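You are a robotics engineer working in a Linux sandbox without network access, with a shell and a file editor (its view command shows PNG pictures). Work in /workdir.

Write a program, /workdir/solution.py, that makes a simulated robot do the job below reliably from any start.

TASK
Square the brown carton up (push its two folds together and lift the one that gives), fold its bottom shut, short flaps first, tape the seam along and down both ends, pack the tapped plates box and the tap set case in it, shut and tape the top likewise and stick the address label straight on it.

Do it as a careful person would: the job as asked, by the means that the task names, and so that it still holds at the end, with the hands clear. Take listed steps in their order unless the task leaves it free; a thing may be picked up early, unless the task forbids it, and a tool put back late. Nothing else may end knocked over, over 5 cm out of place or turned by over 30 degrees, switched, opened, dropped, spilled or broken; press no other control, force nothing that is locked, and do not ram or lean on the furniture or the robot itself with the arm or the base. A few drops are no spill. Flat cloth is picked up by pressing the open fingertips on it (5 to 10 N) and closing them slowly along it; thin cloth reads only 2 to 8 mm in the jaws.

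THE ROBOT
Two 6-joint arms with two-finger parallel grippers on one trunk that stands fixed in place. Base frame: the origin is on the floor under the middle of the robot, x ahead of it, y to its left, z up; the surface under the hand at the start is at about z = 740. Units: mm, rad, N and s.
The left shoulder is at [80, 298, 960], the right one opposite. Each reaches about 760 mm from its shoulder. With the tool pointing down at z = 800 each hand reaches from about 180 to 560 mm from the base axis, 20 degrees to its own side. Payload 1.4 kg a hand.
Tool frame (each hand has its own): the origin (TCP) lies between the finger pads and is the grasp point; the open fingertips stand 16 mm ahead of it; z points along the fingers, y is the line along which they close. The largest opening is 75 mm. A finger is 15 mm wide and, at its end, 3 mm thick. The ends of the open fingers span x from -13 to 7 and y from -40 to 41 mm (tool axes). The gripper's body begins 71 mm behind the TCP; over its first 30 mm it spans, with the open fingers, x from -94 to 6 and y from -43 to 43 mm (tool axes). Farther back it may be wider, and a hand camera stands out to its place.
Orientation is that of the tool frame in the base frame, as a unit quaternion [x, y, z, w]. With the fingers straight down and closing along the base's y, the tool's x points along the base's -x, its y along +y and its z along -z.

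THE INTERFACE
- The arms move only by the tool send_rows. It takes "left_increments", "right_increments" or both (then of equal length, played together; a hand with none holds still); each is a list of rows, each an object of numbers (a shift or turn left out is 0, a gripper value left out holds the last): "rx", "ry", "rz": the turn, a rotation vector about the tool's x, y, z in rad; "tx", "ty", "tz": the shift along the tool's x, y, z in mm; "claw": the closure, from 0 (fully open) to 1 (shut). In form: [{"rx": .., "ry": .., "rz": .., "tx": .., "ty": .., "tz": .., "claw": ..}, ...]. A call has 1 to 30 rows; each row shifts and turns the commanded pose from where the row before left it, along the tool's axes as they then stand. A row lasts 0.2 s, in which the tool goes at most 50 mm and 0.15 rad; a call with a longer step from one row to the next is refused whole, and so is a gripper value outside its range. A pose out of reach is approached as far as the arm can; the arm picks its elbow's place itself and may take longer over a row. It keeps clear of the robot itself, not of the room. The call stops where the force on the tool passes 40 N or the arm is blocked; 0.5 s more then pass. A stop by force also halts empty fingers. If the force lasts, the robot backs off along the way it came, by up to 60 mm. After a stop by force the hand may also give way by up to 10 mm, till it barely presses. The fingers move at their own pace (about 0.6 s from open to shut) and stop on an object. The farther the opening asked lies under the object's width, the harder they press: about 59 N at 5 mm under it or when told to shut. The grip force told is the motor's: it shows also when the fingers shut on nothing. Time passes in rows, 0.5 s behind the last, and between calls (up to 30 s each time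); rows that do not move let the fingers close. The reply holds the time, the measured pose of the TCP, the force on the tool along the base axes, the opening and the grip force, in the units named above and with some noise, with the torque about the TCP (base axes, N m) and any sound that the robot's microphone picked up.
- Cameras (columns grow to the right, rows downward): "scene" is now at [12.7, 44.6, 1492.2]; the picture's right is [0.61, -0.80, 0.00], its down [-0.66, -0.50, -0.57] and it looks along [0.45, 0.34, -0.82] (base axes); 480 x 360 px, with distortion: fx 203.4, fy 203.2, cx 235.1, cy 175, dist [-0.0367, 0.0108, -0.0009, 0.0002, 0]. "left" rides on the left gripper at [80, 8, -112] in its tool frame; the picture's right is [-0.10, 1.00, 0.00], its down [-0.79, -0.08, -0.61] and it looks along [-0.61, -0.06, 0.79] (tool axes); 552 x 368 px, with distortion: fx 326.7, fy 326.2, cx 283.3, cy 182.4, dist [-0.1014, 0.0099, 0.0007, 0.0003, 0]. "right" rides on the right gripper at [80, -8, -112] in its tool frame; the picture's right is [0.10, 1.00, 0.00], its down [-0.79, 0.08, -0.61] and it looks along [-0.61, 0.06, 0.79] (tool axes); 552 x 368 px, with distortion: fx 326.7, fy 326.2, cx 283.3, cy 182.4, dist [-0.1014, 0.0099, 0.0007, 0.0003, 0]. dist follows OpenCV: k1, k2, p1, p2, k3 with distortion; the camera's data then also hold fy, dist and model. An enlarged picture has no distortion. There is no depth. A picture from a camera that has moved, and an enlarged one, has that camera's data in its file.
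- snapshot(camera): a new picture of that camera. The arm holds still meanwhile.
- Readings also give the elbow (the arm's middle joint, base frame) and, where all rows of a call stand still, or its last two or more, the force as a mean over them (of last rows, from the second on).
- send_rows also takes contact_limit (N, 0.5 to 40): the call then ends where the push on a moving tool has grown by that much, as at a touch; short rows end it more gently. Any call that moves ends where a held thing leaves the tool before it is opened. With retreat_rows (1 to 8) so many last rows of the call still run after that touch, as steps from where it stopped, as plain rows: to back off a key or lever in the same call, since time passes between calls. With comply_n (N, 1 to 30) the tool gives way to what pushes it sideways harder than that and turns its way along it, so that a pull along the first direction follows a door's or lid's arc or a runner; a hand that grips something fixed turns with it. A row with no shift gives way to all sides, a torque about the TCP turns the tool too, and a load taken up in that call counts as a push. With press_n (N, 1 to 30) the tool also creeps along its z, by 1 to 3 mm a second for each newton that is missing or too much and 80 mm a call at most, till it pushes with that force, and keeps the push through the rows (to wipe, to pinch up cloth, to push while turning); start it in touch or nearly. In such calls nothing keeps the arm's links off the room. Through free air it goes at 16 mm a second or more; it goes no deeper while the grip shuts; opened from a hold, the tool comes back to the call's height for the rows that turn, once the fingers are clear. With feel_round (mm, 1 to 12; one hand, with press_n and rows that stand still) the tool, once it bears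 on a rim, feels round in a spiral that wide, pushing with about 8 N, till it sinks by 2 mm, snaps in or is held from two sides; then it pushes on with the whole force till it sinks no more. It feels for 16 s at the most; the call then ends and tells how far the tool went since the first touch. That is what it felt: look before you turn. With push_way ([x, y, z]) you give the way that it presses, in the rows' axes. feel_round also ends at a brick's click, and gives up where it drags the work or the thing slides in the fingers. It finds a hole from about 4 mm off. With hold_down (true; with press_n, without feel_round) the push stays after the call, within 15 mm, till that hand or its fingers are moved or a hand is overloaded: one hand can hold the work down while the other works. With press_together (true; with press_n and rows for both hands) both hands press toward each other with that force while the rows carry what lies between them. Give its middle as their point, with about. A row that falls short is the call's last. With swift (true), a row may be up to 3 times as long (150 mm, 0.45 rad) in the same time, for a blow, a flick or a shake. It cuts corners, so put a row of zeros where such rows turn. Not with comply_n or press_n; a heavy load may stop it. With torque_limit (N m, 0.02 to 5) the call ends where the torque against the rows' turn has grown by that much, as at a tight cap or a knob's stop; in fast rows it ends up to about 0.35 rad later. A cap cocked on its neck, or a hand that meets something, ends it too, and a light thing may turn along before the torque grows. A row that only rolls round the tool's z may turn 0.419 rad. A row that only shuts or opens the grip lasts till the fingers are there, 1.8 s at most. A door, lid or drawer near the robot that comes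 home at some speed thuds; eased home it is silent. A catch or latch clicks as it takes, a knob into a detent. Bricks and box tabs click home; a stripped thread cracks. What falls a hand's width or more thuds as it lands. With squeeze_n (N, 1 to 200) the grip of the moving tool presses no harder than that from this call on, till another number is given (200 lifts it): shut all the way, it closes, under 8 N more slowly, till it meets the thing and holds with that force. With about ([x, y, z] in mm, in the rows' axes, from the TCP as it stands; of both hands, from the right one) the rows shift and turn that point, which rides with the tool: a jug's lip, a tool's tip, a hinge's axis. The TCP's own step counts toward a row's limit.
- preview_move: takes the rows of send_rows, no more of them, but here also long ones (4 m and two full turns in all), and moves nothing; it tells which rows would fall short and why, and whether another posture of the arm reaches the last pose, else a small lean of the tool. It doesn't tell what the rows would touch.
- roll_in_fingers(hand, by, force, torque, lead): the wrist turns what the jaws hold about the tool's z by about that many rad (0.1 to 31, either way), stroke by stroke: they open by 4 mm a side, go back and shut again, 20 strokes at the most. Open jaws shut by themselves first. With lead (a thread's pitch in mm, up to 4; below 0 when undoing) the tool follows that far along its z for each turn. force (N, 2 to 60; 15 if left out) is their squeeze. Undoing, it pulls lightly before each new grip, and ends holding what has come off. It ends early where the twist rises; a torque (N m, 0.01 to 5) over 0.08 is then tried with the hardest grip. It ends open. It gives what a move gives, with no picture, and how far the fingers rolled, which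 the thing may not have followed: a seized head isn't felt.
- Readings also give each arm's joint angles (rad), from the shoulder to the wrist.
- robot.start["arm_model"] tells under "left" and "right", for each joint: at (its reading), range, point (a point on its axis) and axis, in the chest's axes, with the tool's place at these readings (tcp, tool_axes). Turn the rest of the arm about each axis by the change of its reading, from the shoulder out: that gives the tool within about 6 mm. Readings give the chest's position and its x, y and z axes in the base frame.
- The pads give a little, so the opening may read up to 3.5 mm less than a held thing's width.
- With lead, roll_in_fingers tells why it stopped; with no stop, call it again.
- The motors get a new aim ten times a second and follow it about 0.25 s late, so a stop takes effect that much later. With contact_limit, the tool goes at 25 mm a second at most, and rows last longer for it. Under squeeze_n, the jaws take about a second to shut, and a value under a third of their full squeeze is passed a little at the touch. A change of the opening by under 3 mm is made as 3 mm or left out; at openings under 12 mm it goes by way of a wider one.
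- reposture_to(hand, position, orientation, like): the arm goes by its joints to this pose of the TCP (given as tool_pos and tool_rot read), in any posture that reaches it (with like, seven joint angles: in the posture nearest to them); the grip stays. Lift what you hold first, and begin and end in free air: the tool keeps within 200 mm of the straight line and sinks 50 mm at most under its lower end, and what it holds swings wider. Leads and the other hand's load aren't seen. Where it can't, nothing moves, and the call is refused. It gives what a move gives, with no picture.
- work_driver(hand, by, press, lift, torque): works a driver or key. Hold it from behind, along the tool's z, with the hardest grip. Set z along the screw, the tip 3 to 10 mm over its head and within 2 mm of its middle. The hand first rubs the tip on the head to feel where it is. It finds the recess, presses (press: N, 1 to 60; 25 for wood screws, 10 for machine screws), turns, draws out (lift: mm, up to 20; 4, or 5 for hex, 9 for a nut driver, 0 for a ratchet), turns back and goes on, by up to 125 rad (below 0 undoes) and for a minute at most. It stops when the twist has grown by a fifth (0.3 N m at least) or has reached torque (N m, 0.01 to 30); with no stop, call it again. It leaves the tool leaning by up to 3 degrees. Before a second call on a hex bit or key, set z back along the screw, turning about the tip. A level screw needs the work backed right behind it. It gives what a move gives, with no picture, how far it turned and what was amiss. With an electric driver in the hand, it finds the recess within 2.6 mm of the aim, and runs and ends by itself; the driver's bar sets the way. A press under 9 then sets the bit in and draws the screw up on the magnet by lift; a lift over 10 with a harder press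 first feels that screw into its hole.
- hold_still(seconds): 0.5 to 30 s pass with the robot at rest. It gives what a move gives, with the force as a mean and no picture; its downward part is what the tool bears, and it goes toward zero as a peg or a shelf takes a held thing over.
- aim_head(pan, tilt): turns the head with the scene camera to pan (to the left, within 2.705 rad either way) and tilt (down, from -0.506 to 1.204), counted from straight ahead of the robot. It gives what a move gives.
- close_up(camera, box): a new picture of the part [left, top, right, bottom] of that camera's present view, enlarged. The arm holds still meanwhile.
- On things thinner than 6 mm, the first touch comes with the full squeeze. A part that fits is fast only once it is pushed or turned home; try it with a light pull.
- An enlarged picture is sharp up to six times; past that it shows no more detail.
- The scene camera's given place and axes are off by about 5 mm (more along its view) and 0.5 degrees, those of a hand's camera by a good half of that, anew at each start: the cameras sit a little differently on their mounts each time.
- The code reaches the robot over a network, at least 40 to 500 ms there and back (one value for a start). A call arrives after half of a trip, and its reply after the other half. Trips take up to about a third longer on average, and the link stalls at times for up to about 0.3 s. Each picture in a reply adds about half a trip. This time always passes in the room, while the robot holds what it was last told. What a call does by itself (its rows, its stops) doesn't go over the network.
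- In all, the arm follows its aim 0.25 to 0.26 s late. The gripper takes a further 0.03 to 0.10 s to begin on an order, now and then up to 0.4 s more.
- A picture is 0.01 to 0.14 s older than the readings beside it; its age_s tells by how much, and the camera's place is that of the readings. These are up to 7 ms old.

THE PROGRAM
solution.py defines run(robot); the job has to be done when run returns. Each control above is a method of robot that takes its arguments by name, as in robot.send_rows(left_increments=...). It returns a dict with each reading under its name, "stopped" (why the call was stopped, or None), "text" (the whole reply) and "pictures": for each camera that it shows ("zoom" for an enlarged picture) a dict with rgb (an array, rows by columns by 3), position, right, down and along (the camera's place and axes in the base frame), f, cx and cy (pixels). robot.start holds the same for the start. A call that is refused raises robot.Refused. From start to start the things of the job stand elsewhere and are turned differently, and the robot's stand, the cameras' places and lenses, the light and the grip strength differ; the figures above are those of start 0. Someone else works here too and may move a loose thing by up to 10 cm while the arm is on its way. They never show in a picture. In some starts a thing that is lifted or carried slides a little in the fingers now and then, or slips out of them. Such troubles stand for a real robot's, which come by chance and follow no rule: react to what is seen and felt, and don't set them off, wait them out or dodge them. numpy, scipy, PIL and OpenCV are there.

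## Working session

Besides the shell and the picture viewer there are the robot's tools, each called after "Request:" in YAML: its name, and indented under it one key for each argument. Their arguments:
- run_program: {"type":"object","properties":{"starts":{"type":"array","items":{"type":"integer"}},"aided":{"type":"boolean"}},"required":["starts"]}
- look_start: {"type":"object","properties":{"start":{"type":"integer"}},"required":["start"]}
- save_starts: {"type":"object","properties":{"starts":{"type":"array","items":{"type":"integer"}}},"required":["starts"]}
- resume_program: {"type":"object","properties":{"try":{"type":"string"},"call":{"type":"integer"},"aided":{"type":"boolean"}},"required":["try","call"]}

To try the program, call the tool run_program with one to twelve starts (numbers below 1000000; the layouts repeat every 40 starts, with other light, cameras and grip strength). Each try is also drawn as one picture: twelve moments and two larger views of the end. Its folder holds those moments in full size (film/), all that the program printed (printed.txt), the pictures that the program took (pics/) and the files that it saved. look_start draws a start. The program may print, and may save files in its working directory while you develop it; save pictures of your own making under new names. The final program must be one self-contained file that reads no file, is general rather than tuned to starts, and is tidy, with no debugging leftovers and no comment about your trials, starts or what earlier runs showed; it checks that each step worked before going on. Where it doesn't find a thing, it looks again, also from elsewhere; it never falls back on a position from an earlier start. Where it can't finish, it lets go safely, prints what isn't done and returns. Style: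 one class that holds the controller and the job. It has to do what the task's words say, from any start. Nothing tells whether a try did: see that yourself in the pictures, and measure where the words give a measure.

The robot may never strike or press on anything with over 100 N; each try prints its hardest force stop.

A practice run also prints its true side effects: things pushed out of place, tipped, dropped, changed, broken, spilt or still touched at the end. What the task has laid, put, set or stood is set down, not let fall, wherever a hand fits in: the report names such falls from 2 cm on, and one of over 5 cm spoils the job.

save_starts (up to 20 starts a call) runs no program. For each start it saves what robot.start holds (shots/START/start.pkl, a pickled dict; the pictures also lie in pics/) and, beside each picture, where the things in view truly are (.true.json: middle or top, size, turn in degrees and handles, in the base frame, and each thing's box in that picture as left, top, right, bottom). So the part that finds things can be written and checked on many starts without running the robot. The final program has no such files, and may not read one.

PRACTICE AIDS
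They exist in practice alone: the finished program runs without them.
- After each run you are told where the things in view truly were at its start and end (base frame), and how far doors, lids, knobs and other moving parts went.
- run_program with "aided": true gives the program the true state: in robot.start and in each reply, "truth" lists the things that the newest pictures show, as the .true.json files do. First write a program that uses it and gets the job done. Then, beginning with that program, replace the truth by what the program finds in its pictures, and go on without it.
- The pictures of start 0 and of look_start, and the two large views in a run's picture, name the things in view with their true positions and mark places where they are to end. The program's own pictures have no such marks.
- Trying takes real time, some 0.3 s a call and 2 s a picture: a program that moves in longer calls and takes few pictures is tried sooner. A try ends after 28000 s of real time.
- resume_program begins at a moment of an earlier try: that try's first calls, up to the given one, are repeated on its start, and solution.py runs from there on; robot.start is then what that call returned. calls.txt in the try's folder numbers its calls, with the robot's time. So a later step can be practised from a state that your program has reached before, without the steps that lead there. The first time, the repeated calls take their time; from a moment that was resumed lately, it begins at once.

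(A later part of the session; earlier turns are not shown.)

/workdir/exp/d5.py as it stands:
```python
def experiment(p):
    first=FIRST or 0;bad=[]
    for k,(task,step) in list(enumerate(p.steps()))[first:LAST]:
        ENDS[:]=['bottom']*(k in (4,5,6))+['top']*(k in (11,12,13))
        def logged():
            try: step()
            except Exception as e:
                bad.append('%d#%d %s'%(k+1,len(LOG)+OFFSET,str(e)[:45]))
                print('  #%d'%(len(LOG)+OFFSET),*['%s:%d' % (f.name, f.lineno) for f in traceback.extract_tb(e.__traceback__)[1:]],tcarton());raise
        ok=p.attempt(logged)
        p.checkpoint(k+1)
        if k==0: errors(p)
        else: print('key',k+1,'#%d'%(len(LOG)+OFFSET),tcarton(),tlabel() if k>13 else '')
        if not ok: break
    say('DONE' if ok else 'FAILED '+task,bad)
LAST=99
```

View /workdir/view/b.png

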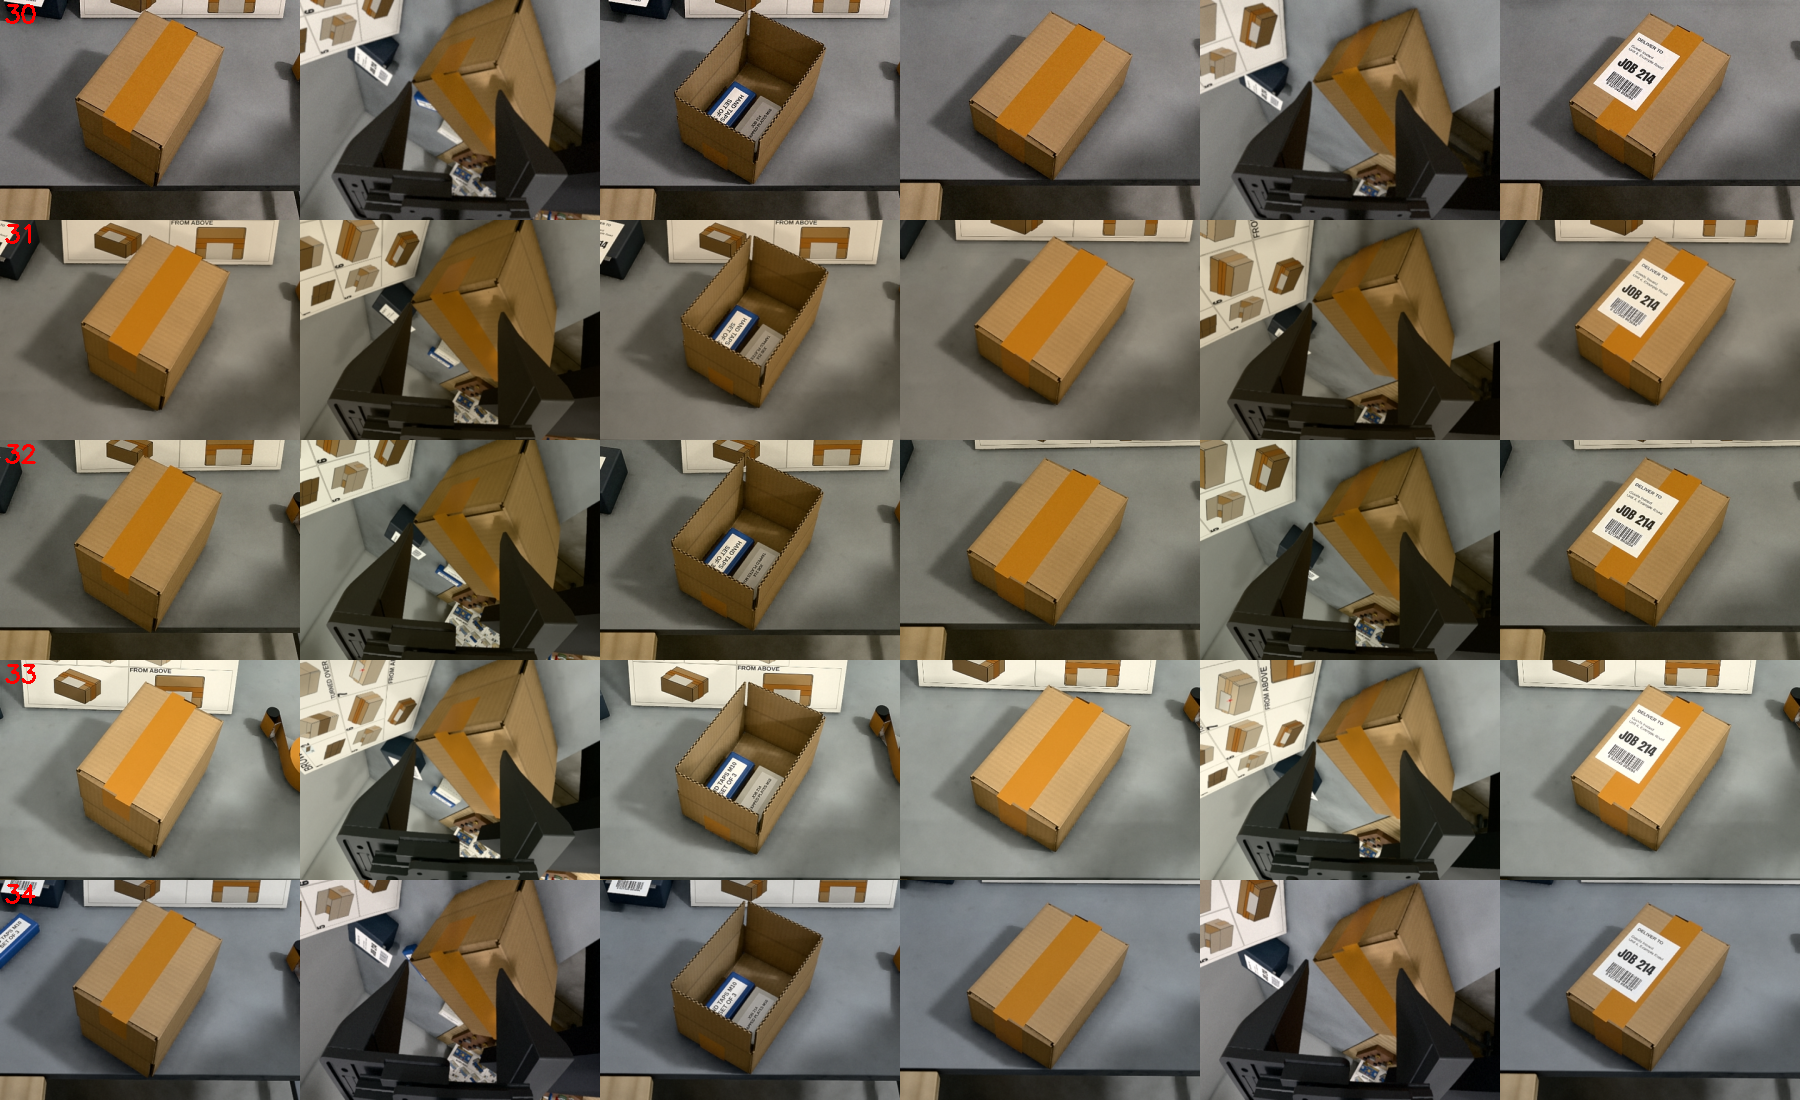

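View /workdir/view/a.png

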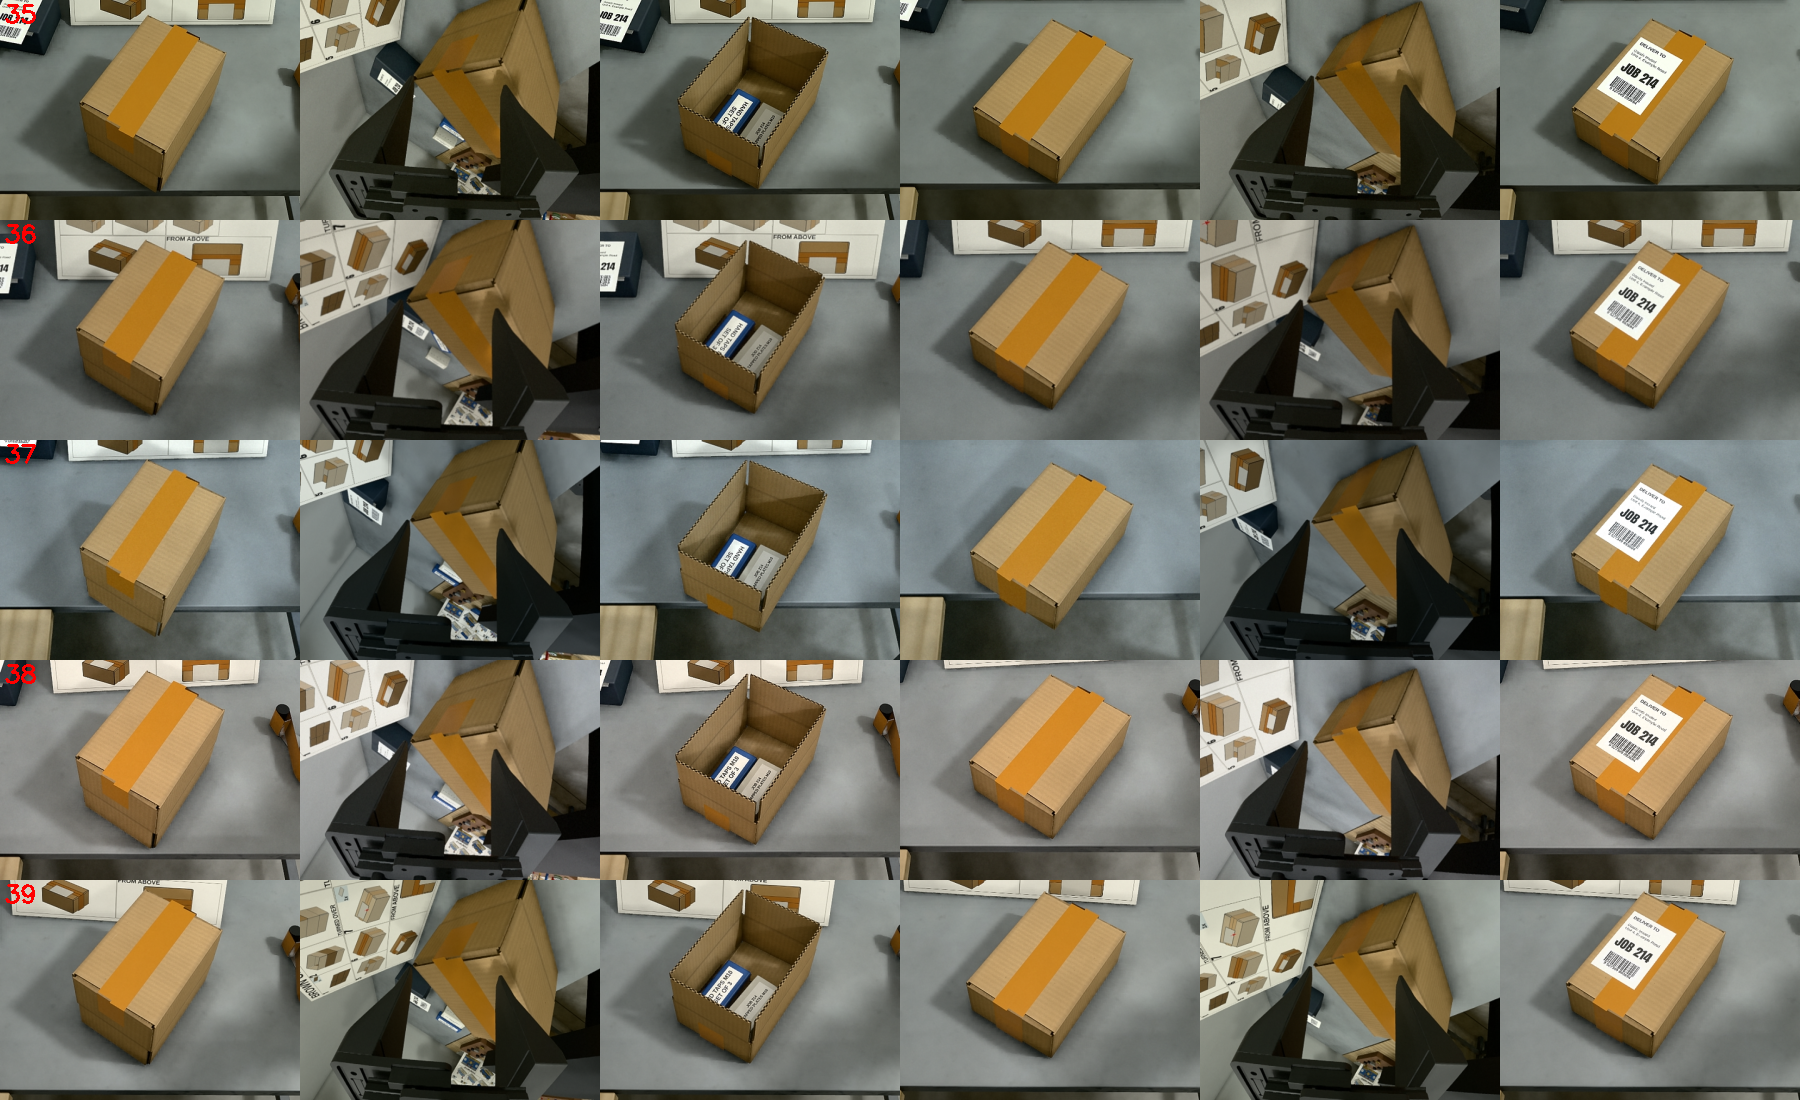

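```bash
cd /workdir; ./build exp/d5.py
```

```text
(no output)
```

Request:
run_program:
  starts: [110,111,112,113,114,115,116,117,118,119,126,127]
  aided: true

```text
start 110: the program ran to its end; ended at 1440 s after 674 calls; force stops 0; side effects: none; picture: runs/103_start110/film.png
truly, at the start (base frame, mm): brown carton middle [431.0, -74.0, 742.0], turned -67.0 degrees; tapped plates box middle [481.0, 139.0, 762.0], turned 31.0 degrees; brown carton inside top [394.0, -90.0, 813.0], turned -67.0 degrees; tap set case middle [491.0, 290.0, 754.0], turned -149.0 degrees; address label middle [679.0, 188.0, 815.0], turned -102.0 degrees; brown carton left bottom flap middle [348.0, -77.0, 748.0], turned to 0.0 degrees (shut 90.0, open 0.0); brown carton front bottom flap middle [356.0, -106.0, 742.0], turned to 0.0 degrees (shut 90.0, open 0.0); brown carton back bottom flap middle [411.0, -235.0, 751.0], turned to 0.0 degrees (shut 90.0, open 0.0); brown carton left wall middle [419.0, -47.0, 748.0], turned to 2.0 degrees (shut 90.0, open 0.0); brown carton back wall middle [486.0, -203.0, 751.0], turned to 178.0 degrees (shut 90.0, open 0.0); brown carton left top flap middle [490.0, -16.0, 748.0], turned to 0.0 degrees (shut 90.0, open 0.0); brown carton front top flap middle [505.0, -42.0, 742.0], turned to 0.0 degrees (shut 90.0, open 0.0); brown carton back top flap middle [560.0, -171.0, 751.0], turned to 0.0 degrees (shut 90.0, open 0.0); red tape gun middle [471.0, -395.0, 769.0], turned 11.0 degrees; label feeder middle [705.0, 183.0, 777.0], turned -102.0 degrees
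truly, at the end (base frame, mm): brown carton middle [446.0, 23.0, 787.0], turned -35.0 degrees; tapped plates box middle [369.0, -48.0, 769.0], turned -38.0 degrees; address label middle [418.0, -16.0, 835.0], turned -125.0 degrees
truly, parts that move: brown carton left bottom flap turns from 90 (shut) to 0 (open) degrees: 0 at the start, -1.6 to 101 on the way, 89.7 at the end; brown carton front bottom flap turns from 90 (shut) to 0 (open) degrees: 0 at the start, 0 to 90.3 on the way, 90 at the end; brown carton back bottom flap turns from 90 (shut) to 0 (open) degrees: 0 at the start, 0 to 90.4 on the way, 90 at the end; brown carton left wall turns from 90 (shut) to 0 (open) degrees: 2 at the start, 2 to 135 on the way, 87.4 at the end; brown carton back wall turns from 90 (shut) to 0 (open) degrees: 178 at the start, 45 to 178 on the way, 92.6 at the end; brown carton left top flap turns from 90 (shut) to 0 (open) degrees: 0 at the start, -0.4 to 97.2 on the way, 90 at the end; brown carton front top flap turns from 90 (shut) to 0 (open) degrees: 0 at the start, -0.6 to 90.4 on the way, 90.3 at the end; brown carton back top flap turns from 90 (shut) to 0 (open) degrees: 0 at the start, 0 to 90.4 on the way, 90.3 at the end
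DONE []

start 111: the program ran to its end; ended at 1611 s after 759 calls; force stops 1, the hardest at 50 N; side effects: none; picture: runs/103_start111/film.png
truly, at the start (base frame, mm): brown carton middle [406.0, -69.0, 742.0], turned -105.0 degrees; tapped plates box middle [358.0, 169.0, 762.0], turned 101.0 degrees; brown carton inside top [367.0, -59.0, 813.0], turned -105.0 degrees; tap set case middle [482.0, 253.0, 754.0], turned 79.0 degrees; address label middle [592.0, 267.0, 815.0], turned -107.0 degrees; brown carton front bottom flap middle [327.0, -48.0, 742.0], turned to 0.0 degrees (shut 90.0, open 0.0); brown carton left bottom flap middle [339.0, -20.0, 748.0], turned to 0.0 degrees (shut 90.0, open 0.0); thick washer middle [163.0, 501.0, 774.0], turned 0.0 degrees; knurled thumb nut middle [163.0, 558.0, 773.0], turned 0.0 degrees; brown carton back bottom flap middle [291.0, -183.0, 751.0], turned to 0.0 degrees (shut 90.0, open 0.0); brown carton left wall middle [413.0, -40.0, 748.0], turned to 2.0 degrees (shut 90.0, open 0.0); brown carton back wall middle [369.0, -204.0, 751.0], turned to 178.0 degrees (shut 90.0, open 0.0); jig parts board middle [133.0, 615.0, 759.0], turned 0.0 degrees; brown carton left top flap middle [488.0, -60.0, 748.0], turned to 0.0 degrees (shut 90.0, open 0.0); brown carton front top flap middle [484.0, -90.0, 742.0], turned to 0.0 degrees (shut 90.0, open 0.0); brown carton back top flap middle [448.0, -225.0, 751.0], turned to 0.0 degrees (shut 90.0, open 0.0)
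truly, at the end (base frame, mm): brown carton middle [456.0, 11.0, 787.0], turned -37.0 degrees; tapped plates box middle [377.0, -56.0, 769.0], turned 140.0 degrees; address label middle [427.0, -26.0, 835.0], turned -127.0 degrees
truly, parts that move: brown carton front bottom flap turns from 90 (shut) to 0 (open) degrees: 0 at the start, 0 to 90.4 on the way, 90 at the end; brown carton left bottom flap turns from 90 (shut) to 0 (open) degrees: 0 at the start, -1.4 to 100.1 on the way, 89.7 at the end; brown carton back bottom flap turns from 90 (shut) to 0 (open) degrees: 0 at the start, 0 to 90.4 on the way, 90 at the end; brown carton left wall turns from 90 (shut) to 0 (open) degrees: 2 at the start, 2 to 135 on the way, 89.1 at the end; brown carton back wall turns from 90 (shut) to 0 (open) degrees: 178 at the start, 45 to 178 on the way, 90.9 at the end; brown carton left top flap turns from 90 (shut) to 0 (open) degrees: 0 at the start, -0.6 to 94.8 on the way, 90 at the end; brown carton front top flap turns from 90 (shut) to 0 (open) degrees: 0 at the start, -0.9 to 90.4 on the way, 90.3 at the end; brown carton back top flap turns from 90 (shut) to 0 (open) degrees: 0 at the start, -1.3 to 90.4 on the way, 90.3 at the end
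DONE ['2#179 stopped in row 8 (left hand): the force on th']

start 112: the program ran to its end; ended at 1446 s after 731 calls; force stops 0; side effects: none; picture: runs/103_start112/film.png
truly, at the start (base frame, mm): brown carton middle [443.0, -79.0, 742.0], turned -93.0 degrees; tapped plates box middle [546.0, 145.0, 762.0], turned -173.0 degrees; brown carton inside top [404.0, -78.0, 813.0], turned -93.0 degrees; tap set case middle [375.0, 164.0, 754.0], turned 176.0 degrees; address label middle [549.0, 287.0, 815.0], turned -100.0 degrees; brown carton left bottom flap middle [367.0, -46.0, 748.0], turned to 0.0 degrees (shut 90.0, open 0.0); brown carton front bottom flap middle [362.0, -76.0, 742.0], turned to 0.0 degrees (shut 90.0, open 0.0); brown carton back bottom flap middle [355.0, -215.0, 751.0], turned to 0.0 degrees (shut 90.0, open 0.0); label feeder middle [574.0, 282.0, 777.0], turned -100.0 degrees; brown carton left wall middle [445.0, -49.0, 748.0], turned to 2.0 degrees (shut 90.0, open 0.0); brown carton back wall middle [437.0, -219.0, 751.0], turned to 178.0 degrees (shut 90.0, open 0.0); brown carton left top flap middle [522.0, -53.0, 748.0], turned to 0.0 degrees (shut 90.0, open 0.0); brown carton front top flap middle [524.0, -83.0, 742.0], turned to 0.0 degrees (shut 90.0, open 0.0); brown carton back top flap middle [518.0, -223.0, 751.0], turned to 0.0 degrees (shut 90.0, open 0.0)
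truly, at the end (base frame, mm): brown carton middle [440.0, 37.0, 787.0], turned -32.0 degrees; tapped plates box middle [370.0, -36.0, 769.0], turned 149.0 degrees; address label middle [415.0, -4.0, 835.0], turned -121.0 degrees
truly, parts that move: brown carton left bottom flap turns from 90 (shut) to 0 (open) degrees: 0 at the start, -1.9 to 99.9 on the way, 89.7 at the end; brown carton front bottom flap turns from 90 (shut) to 0 (open) degrees: 0 at the start, 0 to 90.4 on the way, 90 at the end; brown carton back bottom flap turns from 90 (shut) to 0 (open) degrees: 0 at the start, 0 to 90.4 on the way, 90 at the end; brown carton left wall turns from 90 (shut) to 0 (open) degrees: 2 at the start, 2 to 135 on the way, 89.2 at the end; brown carton back wall turns from 90 (shut) to 0 (open) degrees: 178 at the start, 45 to 178 on the way, 90.8 at the end; brown carton left top flap turns from 90 (shut) to 0 (open) degrees: 0 at the start, -0.1 to 98.3 on the way, 90 at the end; brown carton front top flap turns from 90 (shut) to 0 (open) degrees: 0 at the start, -0.8 to 90.4 on the way, 90.3 at the end; brown carton back top flap turns from 90 (shut) to 0 (open) degrees: 0 at the start, -1.1 to 90.4 on the way, 90.3 at the end
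DONE ['2#154 stopped in row 5 (left hand): the held thing ']

start 113: the program ran to its end; ended at 1048 s after 641 calls; force stops 0; side effects: none; picture: runs/103_start113/film.png
truly, at the start (base frame, mm): brown carton middle [453.0, -34.0, 742.0], turned -93.0 degrees; tapped plates box middle [282.0, 164.0, 762.0], turned -86.0 degrees; brown carton inside top [413.0, -33.0, 813.0], turned -93.0 degrees; tap set case middle [470.0, 175.0, 754.0], turned 17.0 degrees; address label middle [544.0, 307.0, 815.0], turned -60.0 degrees; brown carton front bottom flap middle [372.0, -31.0, 742.0], turned to 0.0 degrees (shut 90.0, open 0.0); brown carton left bottom flap middle [377.0, -1.0, 748.0], turned to 0.0 degrees (shut 90.0, open 0.0); brown carton back bottom flap middle [365.0, -170.0, 751.0], turned to 0.0 degrees (shut 90.0, open 0.0); brown carton left wall middle [454.0, -4.0, 748.0], turned to 2.0 degrees (shut 90.0, open 0.0); label feeder middle [567.0, 320.0, 777.0], turned -60.0 degrees; brown carton back wall middle [447.0, -174.0, 751.0], turned to 178.0 degrees (shut 90.0, open 0.0); brown carton left top flap middle [532.0, -8.0, 748.0], turned to 0.0 degrees (shut 90.0, open 0.0); brown carton front top flap middle [534.0, -38.0, 742.0], turned to 0.0 degrees (shut 90.0, open 0.0); brown carton back top flap middle [528.0, -178.0, 751.0], turned to 0.0 degrees (shut 90.0, open 0.0); leaflet middle [667.0, -8.0, 873.0], turned -92.0 degrees; thick washer middle [103.0, 501.0, 774.0], turned 0.0 degrees
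truly, at the end (base frame, mm): brown carton middle [431.0, 32.0, 787.0], turned -32.0 degrees; tapped plates box middle [360.0, 383.0, 762.0], turned 0.0 degrees; brown carton inside top [393.0, -29.0, 748.0], turned -32.0 degrees; tap set case middle [412.0, 437.0, 768.0], turned -26.0 degrees; address label middle [544.0, 307.0, 815.0], turned -60.0 degrees
truly, parts that move: brown carton front bottom flap turns from 90 (shut) to 0 (open) degrees: 0 at the start, 0 to 90.4 on the way, 90.2 at the end; brown carton left bottom flap turns from 90 (shut) to 0 (open) degrees: 0 at the start, -0.9 to 101.3 on the way, 89.9 at the end; brown carton back bottom flap turns from 90 (shut) to 0 (open) degrees: 0 at the start, 0 to 90.4 on the way, 90.3 at the end; brown carton left wall turns from 90 (shut) to 0 (open) degrees: 2 at the start, 2 to 135 on the way, 87.3 at the end; brown carton back wall turns from 90 (shut) to 0 (open) degrees: 178 at the start, 45 to 178 on the way, 92.7 at the end; brown carton left top flap turns from 90 (shut) to 0 (open) degrees: 0 at the start, 0 to 2.8 on the way, 1.4 at the end; brown carton front top flap turns from 90 (shut) to 0 (open) degrees: 0 at the start, -1.5 to 10.9 on the way, 1.1 at the end; brown carton back top flap turns from 90 (shut) to 0 (open) degrees: 0 at the start, -0.8 to 8 on the way, -0 at the end
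FAILED pack the tap set case ['10#486 stopped in row 11 (left hand): the held thing', '10#514 the tap set case is not to be seen', '10#542 the tap set case is not to be seen', '10#570 the tap set case is not to be seen', '10#598 the tap set case is not to be seen', '10#626 the tap set case is not to be seen']

start 114: the program ran to its end; ended at 1372 s after 717 calls; force stops 0; side effects: none; picture: runs/103_start114/film.png
truly, at the start (base frame, mm): brown carton middle [438.0, -79.0, 742.0], turned -78.0 degrees; tapped plates box middle [409.0, 122.0, 762.0], turned 3.0 degrees; brown carton inside top [400.0, -87.0, 813.0], turned -78.0 degrees; tap set case middle [545.0, 220.0, 754.0], turned -35.0 degrees; address label middle [672.0, 189.0, 815.0], turned -98.0 degrees; brown carton left bottom flap middle [356.0, -66.0, 748.0], turned to 0.0 degrees (shut 90.0, open 0.0); brown carton front bottom flap middle [359.0, -96.0, 742.0], turned to 0.0 degrees (shut 90.0, open 0.0); brown carton left wall middle [432.0, -49.0, 748.0], turned to 2.0 degrees (shut 90.0, open 0.0); brown carton back bottom flap middle [388.0, -233.0, 751.0], turned to 0.0 degrees (shut 90.0, open 0.0); brown carton left top flap middle [508.0, -33.0, 748.0], turned to 0.0 degrees (shut 90.0, open 0.0); brown carton back wall middle [468.0, -215.0, 751.0], turned to 178.0 degrees (shut 90.0, open 0.0); brown carton front top flap middle [518.0, -62.0, 742.0], turned to 0.0 degrees (shut 90.0, open 0.0); label feeder middle [698.0, 186.0, 777.0], turned -98.0 degrees; brown carton back top flap middle [547.0, -198.0, 751.0], turned to 0.0 degrees (shut 90.0, open 0.0)
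truly, at the end (base frame, mm): brown carton middle [445.0, 26.0, 787.0], turned -34.0 degrees; tapped plates box middle [371.0, -48.0, 769.0], turned -31.0 degrees; address label middle [420.0, -12.0, 836.0], turned -123.0 degrees
truly, parts that move: brown carton left bottom flap turns from 90 (shut) to 0 (open) degrees: 0 at the start, -2.1 to 101.1 on the way, 89.7 at the end; brown carton front bottom flap turns from 90 (shut) to 0 (open) degrees: 0 at the start, 0 to 90.4 on the way, 90 at the end; brown carton left wall turns from 90 (shut) to 0 (open) degrees: 2 at the start, 2 to 135 on the way, 88.5 at the end; brown carton back bottom flap turns from 90 (shut) to 0 (open) degrees: 0 at the start, -1.5 to 90.4 on the way, 90 at the end; brown carton left top flap turns from 90 (shut) to 0 (open) degrees: 0 at the start, -0.7 to 98.6 on the way, 90 at the end; brown carton back wall turns from 90 (shut) to 0 (open) degrees: 178 at the start, 45 to 178 on the way, 91.5 at the end; brown carton front top flap turns from 90 (shut) to 0 (open) degrees: 0 at the start, 0 to 90.4 on the way, 90.3 at the end; brown carton back top flap turns from 90 (shut) to 0 (open) degrees: 0 at the start, -0.3 to 90.4 on the way, 90.2 at the end
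DONE []

start 115: the program ran to its end; ended at 1584 s after 713 calls; force stops 0; side effects: none; picture: runs/103_start115/film.png
truly, at the start (base frame, mm): brown carton middle [488.0, -13.0, 742.0], turned -95.0 degrees; tapped plates box middle [401.0, 207.0, 762.0], turned -28.0 degrees; brown carton inside top [448.0, -9.0, 813.0], turned -95.0 degrees; tap set case middle [437.0, 341.0, 754.0], turned -80.0 degrees; address label middle [604.0, 230.0, 815.0], turned -103.0 degrees; brown carton back bottom flap middle [395.0, -145.0, 751.0], turned to 0.0 degrees (shut 90.0, open 0.0); brown carton front bottom flap middle [407.0, -5.0, 742.0], turned to 0.0 degrees (shut 90.0, open 0.0); brown carton left bottom flap middle [413.0, 24.0, 748.0], turned to 0.0 degrees (shut 90.0, open 0.0); brown carton back wall middle [476.0, -152.0, 751.0], turned to 178.0 degrees (shut 90.0, open 0.0); brown carton left wall middle [490.0, 17.0, 748.0], turned to 2.0 degrees (shut 90.0, open 0.0); thick washer middle [213.0, 501.0, 774.0], turned 0.0 degrees; brown carton back top flap middle [557.0, -159.0, 751.0], turned to 0.0 degrees (shut 90.0, open 0.0); brown carton left top flap middle [568.0, 11.0, 748.0], turned to 0.0 degrees (shut 90.0, open 0.0); brown carton front top flap middle [569.0, -20.0, 742.0], turned to 0.0 degrees (shut 90.0, open 0.0); label feeder middle [630.0, 224.0, 777.0], turned -103.0 degrees; red tape gun middle [477.0, -377.0, 769.0], turned 15.0 degrees
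truly, at the end (base frame, mm): brown carton middle [447.0, 19.0, 787.0], turned -35.0 degrees; tapped plates box middle [369.0, -51.0, 769.0], turned -36.0 degrees; address label middle [421.0, -19.0, 835.0], turned -124.0 degrees
truly, parts that move: brown carton back bottom flap turns from 90 (shut) to 0 (open) degrees: 0 at the start, 0 to 90.4 on the way, 90 at the end; brown carton front bottom flap turns from 90 (shut) to 0 (open) degrees: 0 at the start, 0 to 90.4 on the way, 90 at the end; brown carton left bottom flap turns from 90 (shut) to 0 (open) degrees: 0 at the start, -1.4 to 101.3 on the way, 89.7 at the end; brown carton back wall turns from 90 (shut) to 0 (open) degrees: 178 at the start, 45 to 178 on the way, 91.9 at the end; brown carton left wall turns from 90 (shut) to 0 (open) degrees: 2 at the start, 2 to 135 on the way, 88.1 at the end; brown carton back top flap turns from 90 (shut) to 0 (open) degrees: 0 at the start, -0.7 to 90.4 on the way, 90.2 at the end; brown carton left top flap turns from 90 (shut) to 0 (open) degrees: 0 at the start, -0.5 to 98.1 on the way, 90 at the end; brown carton front top flap turns from 90 (shut) to 0 (open) degrees: 0 at the start, -1.3 to 90.4 on the way, 90.3 at the end
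DONE []

start 116: the program ran to its end; ended at 1552 s after 875 calls; force stops 0; side effects: none; picture: runs/103_start116/film.png
truly, at the start (base frame, mm): brown carton middle [362.0, -10.0, 742.0], turned -90.0 degrees; tapped plates box middle [354.0, 155.0, 762.0], turned -3.0 degrees; brown carton inside top [322.0, -10.0, 813.0], turned -90.0 degrees; tap set case middle [403.0, 334.0, 754.0], turned 130.0 degrees; address label middle [522.0, 240.0, 815.0], turned -90.0 degrees; brown carton left bottom flap middle [285.0, 20.0, 748.0], turned to 0.0 degrees (shut 90.0, open 0.0); brown carton front bottom flap middle [281.0, -10.0, 742.0], turned to 0.0 degrees (shut 90.0, open 0.0); brown carton left wall middle [362.0, 20.0, 748.0], turned to 2.0 degrees (shut 90.0, open 0.0); brown carton back bottom flap middle [281.0, -150.0, 751.0], turned to 0.0 degrees (shut 90.0, open 0.0); brown carton back wall middle [362.0, -150.0, 751.0], turned to 178.0 degrees (shut 90.0, open 0.0); brown carton left top flap middle [439.0, 20.0, 748.0], turned to 0.0 degrees (shut 90.0, open 0.0); brown carton front top flap middle [443.0, -10.0, 742.0], turned to 0.0 degrees (shut 90.0, open 0.0); brown carton back top flap middle [443.0, -150.0, 751.0], turned to 0.0 degrees (shut 90.0, open 0.0); label feeder middle [548.0, 240.0, 777.0], turned -90.0 degrees; leaflet middle [641.0, -80.0, 873.0], turned -90.0 degrees; thick washer middle [53.0, 501.0, 774.0], turned 0.0 degrees
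truly, at the end (base frame, mm): brown carton middle [432.0, 25.0, 787.0], turned -35.0 degrees; tapped plates box middle [359.0, -48.0, 769.0], turned -32.0 degrees; address label middle [407.0, -15.0, 835.0], turned -125.0 degrees
truly, parts that move: brown carton left bottom flap turns from 90 (shut) to 0 (open) degrees: 0 at the start, -1.1 to 99.9 on the way, 89.7 at the end; brown carton front bottom flap turns from 90 (shut) to 0 (open) degrees: 0 at the start, 0 to 90.4 on the way, 90 at the end; brown carton left wall turns from 90 (shut) to 0 (open) degrees: 2 at the start, 2 to 135 on the way, 87.4 at the end; brown carton back bottom flap turns from 90 (shut) to 0 (open) degrees: 0 at the start, -0.7 to 90.4 on the way, 90 at the end; brown carton back wall turns from 90 (shut) to 0 (open) degrees: 178 at the start, 45 to 178 on the way, 92.6 at the end; brown carton left top flap turns from 90 (shut) to 0 (open) degrees: 0 at the start, -0.5 to 98.8 on the way, 90 at the end; brown carton front top flap turns from 90 (shut) to 0 (open) degrees: 0 at the start, -1.2 to 90.4 on the way, 90.3 at the end; brown carton back top flap turns from 90 (shut) to 0 (open) degrees: 0 at the start, -3.2 to 90.3 on the way, 90.2 at the end
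DONE ['7#522 the tape has a gap', '11#626 stopped in row 28 (left hand): the held thing', '13#692 stopped in row 15 (right hand): the arm was b']

start 117: the program ran to its end; ended at 1680 s after 747 calls; force stops 0; side effects: none; picture: runs/103_start117/film.png
truly, at the start (base frame, mm): brown carton middle [466.0, -56.0, 742.0], turned -81.0 degrees; tapped plates box middle [421.0, 230.0, 762.0], turned 42.0 degrees; brown carton inside top [427.0, -62.0, 813.0], turned -81.0 degrees; tap set case middle [570.0, 163.0, 754.0], turned -148.0 degrees; address label middle [700.0, 211.0, 815.0], turned -94.0 degrees; knurled thumb nut middle [263.0, 508.0, 773.0], turned 0.0 degrees; thick washer middle [263.0, 451.0, 774.0], turned 0.0 degrees; knurled thumb nut middle [203.0, 508.0, 773.0], turned 0.0 degrees; brown carton front bottom flap middle [386.0, -69.0, 742.0], turned to 0.0 degrees (shut 90.0, open 0.0); thick washer middle [203.0, 451.0, 774.0], turned 0.0 degrees; brown carton left bottom flap middle [385.0, -39.0, 748.0], turned to 0.0 degrees (shut 90.0, open 0.0); brown carton back bottom flap middle [408.0, -207.0, 751.0], turned to 0.0 degrees (shut 90.0, open 0.0); drill bush middle [263.0, 565.0, 759.0], turned 0.0 degrees; drill bush middle [203.0, 565.0, 759.0], turned 0.0 degrees; jig parts board middle [233.0, 565.0, 759.0], turned 0.0 degrees; brown carton left wall middle [461.0, -26.0, 748.0], turned to 2.0 degrees (shut 90.0, open 0.0)
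truly, at the end (base frame, mm): brown carton middle [442.0, 18.0, 787.0], turned -37.0 degrees; tapped plates box middle [366.0, -51.0, 769.0], turned -35.0 degrees; address label middle [416.0, -19.0, 835.0], turned -126.0 degrees
truly, parts that move: brown carton front bottom flap turns from 90 (shut) to 0 (open) degrees: 0 at the start, 0 to 90.4 on the way, 90 at the end; brown carton left bottom flap turns from 90 (shut) to 0 (open) degrees: 0 at the start, -1.7 to 101.4 on the way, 89.7 at the end; brown carton back bottom flap turns from 90 (shut) to 0 (open) degrees: 0 at the start, -0.6 to 90.4 on the way, 90 at the end; brown carton left wall turns from 90 (shut) to 0 (open) degrees: 2 at the start, 2 to 135 on the way, 87.3 at the end; brown carton left top flap turns from 90 (shut) to 0 (open) degrees: 0 at the start, -0.6 to 97 on the way, 90 at the end; brown carton front top flap turns from 90 (shut) to 0 (open) degrees: 0 at the start, -1.5 to 90.4 on the way, 90.3 at the end; brown carton back top flap turns from 90 (shut) to 0 (open) degrees: 0 at the start, -0.5 to 90.4 on the way, 90.2 at the end; brown carton back wall turns from 90 (shut) to 0 (open) degrees: 178 at the start, 45 to 178 on the way, 92.7 at the end
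DONE ['7#404 stopped in row 9 (right hand): the held thing']

start 118: the program ran to its end; ended at 366 s after 327 calls; force stops 0; side effects: none; picture: runs/103_start118/film.png
truly, at the start (base frame, mm): brown carton middle [498.0, -33.0, 742.0], turned -89.0 degrees; tapped plates box middle [370.0, 148.0, 762.0], turned 14.0 degrees; brown carton inside top [458.0, -34.0, 813.0], turned -89.0 degrees; tap set case middle [439.0, 279.0, 754.0], turned -104.0 degrees; address label middle [622.0, 282.0, 815.0], turned -95.0 degrees; brown carton back bottom flap middle [420.0, -175.0, 751.0], turned to 0.0 degrees (shut 90.0, open 0.0); brown carton front bottom flap middle [416.0, -35.0, 742.0], turned to 0.0 degrees (shut 90.0, open 0.0); brown carton left bottom flap middle [419.0, -4.0, 748.0], turned to 0.0 degrees (shut 90.0, open 0.0); brown carton back wall middle [501.0, -173.0, 751.0], turned to 178.0 degrees (shut 90.0, open 0.0); brown carton left wall middle [497.0, -3.0, 748.0], turned to 2.0 degrees (shut 90.0, open 0.0); brown carton left top flap middle [574.0, -1.0, 748.0], turned to 0.0 degrees (shut 90.0, open 0.0); brown carton back top flap middle [582.0, -171.0, 751.0], turned to 0.0 degrees (shut 90.0, open 0.0); brown carton front top flap middle [579.0, -31.0, 742.0], turned to 0.0 degrees (shut 90.0, open 0.0); label feeder middle [648.0, 279.0, 777.0], turned -95.0 degrees; red tape gun middle [494.0, -363.0, 769.0], turned 0.0 degrees
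truly, at the end (base frame, mm): brown carton middle [498.0, -33.0, 742.0], turned -89.0 degrees; tapped plates box middle [374.0, 422.0, 762.0], turned 1.0 degrees; brown carton inside top [458.0, -34.0, 813.0], turned -89.0 degrees; tap set case middle [429.0, 505.0, 777.0], turned -103.0 degrees; address label middle [622.0, 282.0, 815.0], turned -95.0 degrees
truly, parts that move: brown carton back bottom flap turns from 90 (shut) to 0 (open) degrees: 0 at the start, 0 to 0 on the way, 0 at the end; brown carton front bottom flap turns from 90 (shut) to 0 (open) degrees: 0 at the start, 0 to 0 on the way, 0 at the end; brown carton left bottom flap turns from 90 (shut) to 0 (open) degrees: 0 at the start, 0 to 0 on the way, 0 at the end; brown carton back wall turns from 90 (shut) to 0 (open) degrees: 178 at the start, 178 to 178 on the way, 178 at the end; brown carton left wall turns from 90 (shut) to 0 (open) degrees: 2 at the start, 2 to 2 on the way, 2 at the end; brown carton left top flap turns from 90 (shut) to 0 (open) degrees: 0 at the start, 0 to 0 on the way, 0 at the end; brown carton back top flap turns from 90 (shut) to 0 (open) degrees: 0 at the start, 0 to 0 on the way, 0 at the end; brown carton front top flap turns from 90 (shut) to 0 (open) degrees: 0 at the start, 0 to 0 on the way, 0 at the end
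FAILED square the carton ['2#172 stopped in row 8 (left hand): the held thing ', '2#200 the tap set case is not to be seen', '2#228 the tap set case is not to be seen', '2#256 the tap set case is not to be seen', '2#284 the tap set case is not to be seen', '2#312 the tap set case is not to be seen']

start 119: the program ran to its end; ended at 1458 s after 722 calls; force stops 0; side effects: none; picture: runs/103_start119/film.png
truly, at the start (base frame, mm): brown carton middle [368.0, -28.0, 742.0], turned -88.0 degrees; tapped plates box middle [314.0, 229.0, 762.0], turned -92.0 degrees; brown carton inside top [329.0, -29.0, 813.0], turned -88.0 degrees; tap set case middle [470.0, 169.0, 754.0], turned 40.0 degrees; address label middle [526.0, 324.0, 815.0], turned -87.0 degrees; brown carton front bottom flap middle [287.0, -31.0, 742.0], turned to 0.0 degrees (shut 90.0, open 0.0); brown carton left bottom flap middle [290.0, 0.0, 748.0], turned to 0.0 degrees (shut 90.0, open 0.0); brown carton back bottom flap middle [291.0, -170.0, 751.0], turned to 0.0 degrees (shut 90.0, open 0.0); brown carton left wall middle [367.0, 2.0, 748.0], turned to 2.0 degrees (shut 90.0, open 0.0); brown carton back wall middle [373.0, -168.0, 751.0], turned to 178.0 degrees (shut 90.0, open 0.0); brown carton left top flap middle [445.0, 4.0, 748.0], turned to 0.0 degrees (shut 90.0, open 0.0); brown carton front top flap middle [450.0, -26.0, 742.0], turned to 0.0 degrees (shut 90.0, open 0.0); brown carton back top flap middle [454.0, -166.0, 751.0], turned to 0.0 degrees (shut 90.0, open 0.0); label feeder middle [552.0, 325.0, 777.0], turned -87.0 degrees; thick washer middle [103.0, 501.0, 774.0], turned 0.0 degrees; red tape gun middle [443.0, -378.0, 769.0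], turned 4.0 degrees
truly, at the end (base frame, mm): brown carton middle [437.0, 21.0, 787.0], turned -36.0 degrees; tapped plates box middle [361.0, -53.0, 769.0], turned -35.0 degrees; address label middle [412.0, -17.0, 835.0], turned -126.0 degrees
truly, parts that move: brown carton front bottom flap turns from 90 (shut) to 0 (open) degrees: 0 at the start, 0 to 90.3 on the way, 90 at the end; brown carton left bottom flap turns from 90 (shut) to 0 (open) degrees: 0 at the start, -1.6 to 100.7 on the way, 89.7 at the end; brown carton back bottom flap turns from 90 (shut) to 0 (open) degrees: 0 at the start, 0 to 90.4 on the way, 90 at the end; brown carton left wall turns from 90 (shut) to 0 (open) degrees: 2 at the start, 2 to 135 on the way, 87.4 at the end; brown carton back wall turns from 90 (shut) to 0 (open) degrees: 178 at the start, 45 to 178 on the way, 92.6 at the end; brown carton left top flap turns from 90 (shut) to 0 (open) degrees: 0 at the start, -0.3 to 97.5 on the way, 90 at the end; brown carton front top flap turns from 90 (shut) to 0 (open) degrees: 0 at the start, -0.3 to 90.4 on the way, 90.3 at the end; brown carton back top flap turns from 90 (shut) to 0 (open) degrees: 0 at the start, -0.5 to 90.4 on the way, 90.3 at the end
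DONE []

start 126: the program ran to its end; ended at 1563 s after 795 calls; force stops 0; side effects: none; picture: runs/103_start126/film.png
truly, at the start (base frame, mm): brown carton middle [438.0, -6.0, 742.0], turned -116.0 degrees; tapped plates box middle [354.0, 160.0, 762.0], turned 7.0 degrees; brown carton inside top [402.0, 11.0, 813.0], turned -116.0 degrees; tap set case middle [444.0, 295.0, 754.0], turned 121.0 degrees; address label middle [560.0, 257.0, 815.0], turned -104.0 degrees; brown carton back bottom flap middle [303.0, -97.0, 751.0], turned to 0.0 degrees (shut 90.0, open 0.0); brown carton front bottom flap middle [364.0, 29.0, 742.0], turned to 0.0 degrees (shut 90.0, open 0.0); brown carton left bottom flap middle [381.0, 55.0, 748.0], turned to 0.0 degrees (shut 90.0, open 0.0); brown carton back wall middle [377.0, -132.0, 751.0], turned to 178.0 degrees (shut 90.0, open 0.0); brown carton left wall middle [451.0, 21.0, 748.0], turned to 2.0 degrees (shut 90.0, open 0.0); label feeder middle [586.0, 251.0, 777.0], turned -104.0 degrees; brown carton back top flap middle [450.0, -168.0, 751.0], turned to 0.0 degrees (shut 90.0, open 0.0); brown carton front top flap middle [511.0, -42.0, 742.0], turned to 0.0 degrees (shut 90.0, open 0.0); brown carton left top flap middle [520.0, -13.0, 748.0], turned to 0.0 degrees (shut 90.0, open 0.0); thick washer middle [103.0, 501.0, 774.0], turned 0.0 degrees; knurled thumb nut middle [103.0, 558.0, 773.0], turned 0.0 degrees
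truly, at the end (base frame, mm): brown carton middle [443.0, 17.0, 787.0], turned -36.0 degrees; tapped plates box middle [364.0, -59.0, 769.0], turned -35.0 degrees; address label middle [415.0, -23.0, 835.0], turned -126.0 degrees
truly, parts that move: brown carton back bottom flap turns from 90 (shut) to 0 (open) degrees: 0 at the start, 0 to 90.4 on the way, 90 at the end; brown carton front bottom flap turns from 90 (shut) to 0 (open) degrees: 0 at the start, 0 to 90.4 on the way, 90 at the end; brown carton left bottom flap turns from 90 (shut) to 0 (open) degrees: 0 at the start, -1.3 to 101.1 on the way, 89.7 at the end; brown carton back wall turns from 90 (shut) to 0 (open) degrees: 178 at the start, 45 to 178 on the way, 91.1 at the end; brown carton left wall turns from 90 (shut) to 0 (open) degrees: 2 at the start, 2 to 135 on the way, 88.9 at the end; brown carton back top flap turns from 90 (shut) to 0 (open) degrees: 0 at the start, -0.7 to 90.4 on the way, 90.3 at the end; brown carton front top flap turns from 90 (shut) to 0 (open) degrees: 0 at the start, -1.4 to 90.4 on the way, 90.3 at the end; brown carton left top flap turns from 90 (shut) to 0 (open) degrees: 0 at the start, -0.5 to 97.9 on the way, 90 at the end
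DONE ['7#356 stopped in row 9 (right hand): the held thing', '10#527 stopped in row 3 (left hand): the held thing ', '10#549 stopped in row 11 (left hand): the held thing']

start 127: the program ran to its end; ended at 1407 s after 727 calls; force stops 0; side effects: none; picture: runs/103_start127/film.png
truly, at the start (base frame, mm): brown carton middle [401.0, -75.0, 742.0], turned -66.0 degrees; tapped plates box middle [383.0, 286.0, 762.0], turned -43.0 degrees; brown carton inside top [365.0, -91.0, 813.0], turned -66.0 degrees; tap set case middle [412.0, 140.0, 754.0], turned 93.0 degrees; address label middle [622.0, 166.0, 815.0], turned -92.0 degrees; brown carton left bottom flap middle [318.0, -79.0, 748.0], turned to 0.0 degrees (shut 90.0, open 0.0); brown carton front bottom flap middle [327.0, -108.0, 742.0], turned to 0.0 degrees (shut 90.0, open 0.0); brown carton left wall middle [389.0, -47.0, 748.0], turned to 2.0 degrees (shut 90.0, open 0.0); brown carton left top flap middle [459.0, -15.0, 748.0], turned to 0.0 degrees (shut 90.0, open 0.0); brown carton back bottom flap middle [384.0, -236.0, 751.0], turned to 0.0 degrees (shut 90.0, open 0.0); brown carton front top flap middle [475.0, -41.0, 742.0], turned to 0.0 degrees (shut 90.0, open 0.0); brown carton back wall middle [458.0, -202.0, 751.0], turned to 178.0 degrees (shut 90.0, open 0.0); thick washer middle [213.0, 451.0, 774.0], turned 0.0 degrees; brown carton back top flap middle [533.0, -169.0, 751.0], turned to 0.0 degrees (shut 90.0, open 0.0); label feeder middle [648.0, 165.0, 777.0], turned -92.0 degrees; jig parts board middle [183.0, 565.0, 759.0], turned 0.0 degrees
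truly, at the end (base frame, mm): brown carton middle [448.0, 29.0, 787.0], turned -34.0 degrees; tapped plates box middle [374.0, -43.0, 769.0], turned -32.0 degrees; address label middle [420.0, -11.0, 835.0], turned -124.0 degrees
truly, parts that move: brown carton left bottom flap turns from 90 (shut) to 0 (open) degrees: 0 at the start, -0.4 to 100.8 on the way, 89.7 at the end; brown carton front bottom flap turns from 90 (shut) to 0 (open) degrees: 0 at the start, 0 to 90.4 on the way, 90 at the end; brown carton left wall turns from 90 (shut) to 0 (open) degrees: 2 at the start, 2 to 135 on the way, 88.1 at the end; brown carton left top flap turns from 90 (shut) to 0 (open) degrees: 0 at the start, -0.5 to 97.9 on the way, 90 at the end; brown carton back bottom flap turns from 90 (shut) to 0 (open) degrees: 0 at the start, 0 to 90.3 on the way, 90 at the end; brown carton front top flap turns from 90 (shut) to 0 (open) degrees: 0 at the start, -1.3 to 90.4 on the way, 90.3 at the end; brown carton back wall turns from 90 (shut) to 0 (open) degrees: 178 at the start, 45 to 178 on the way, 91.9 at the end; brown carton back top flap turns from 90 (shut) to 0 (open) degrees: 0 at the start, -0.6 to 90.4 on the way, 90.2 at the end
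DONE ['2#171 stopped in row 27 (left hand): the held thing', '17#691 stopped in row 1 (right hand): the held thing']
```

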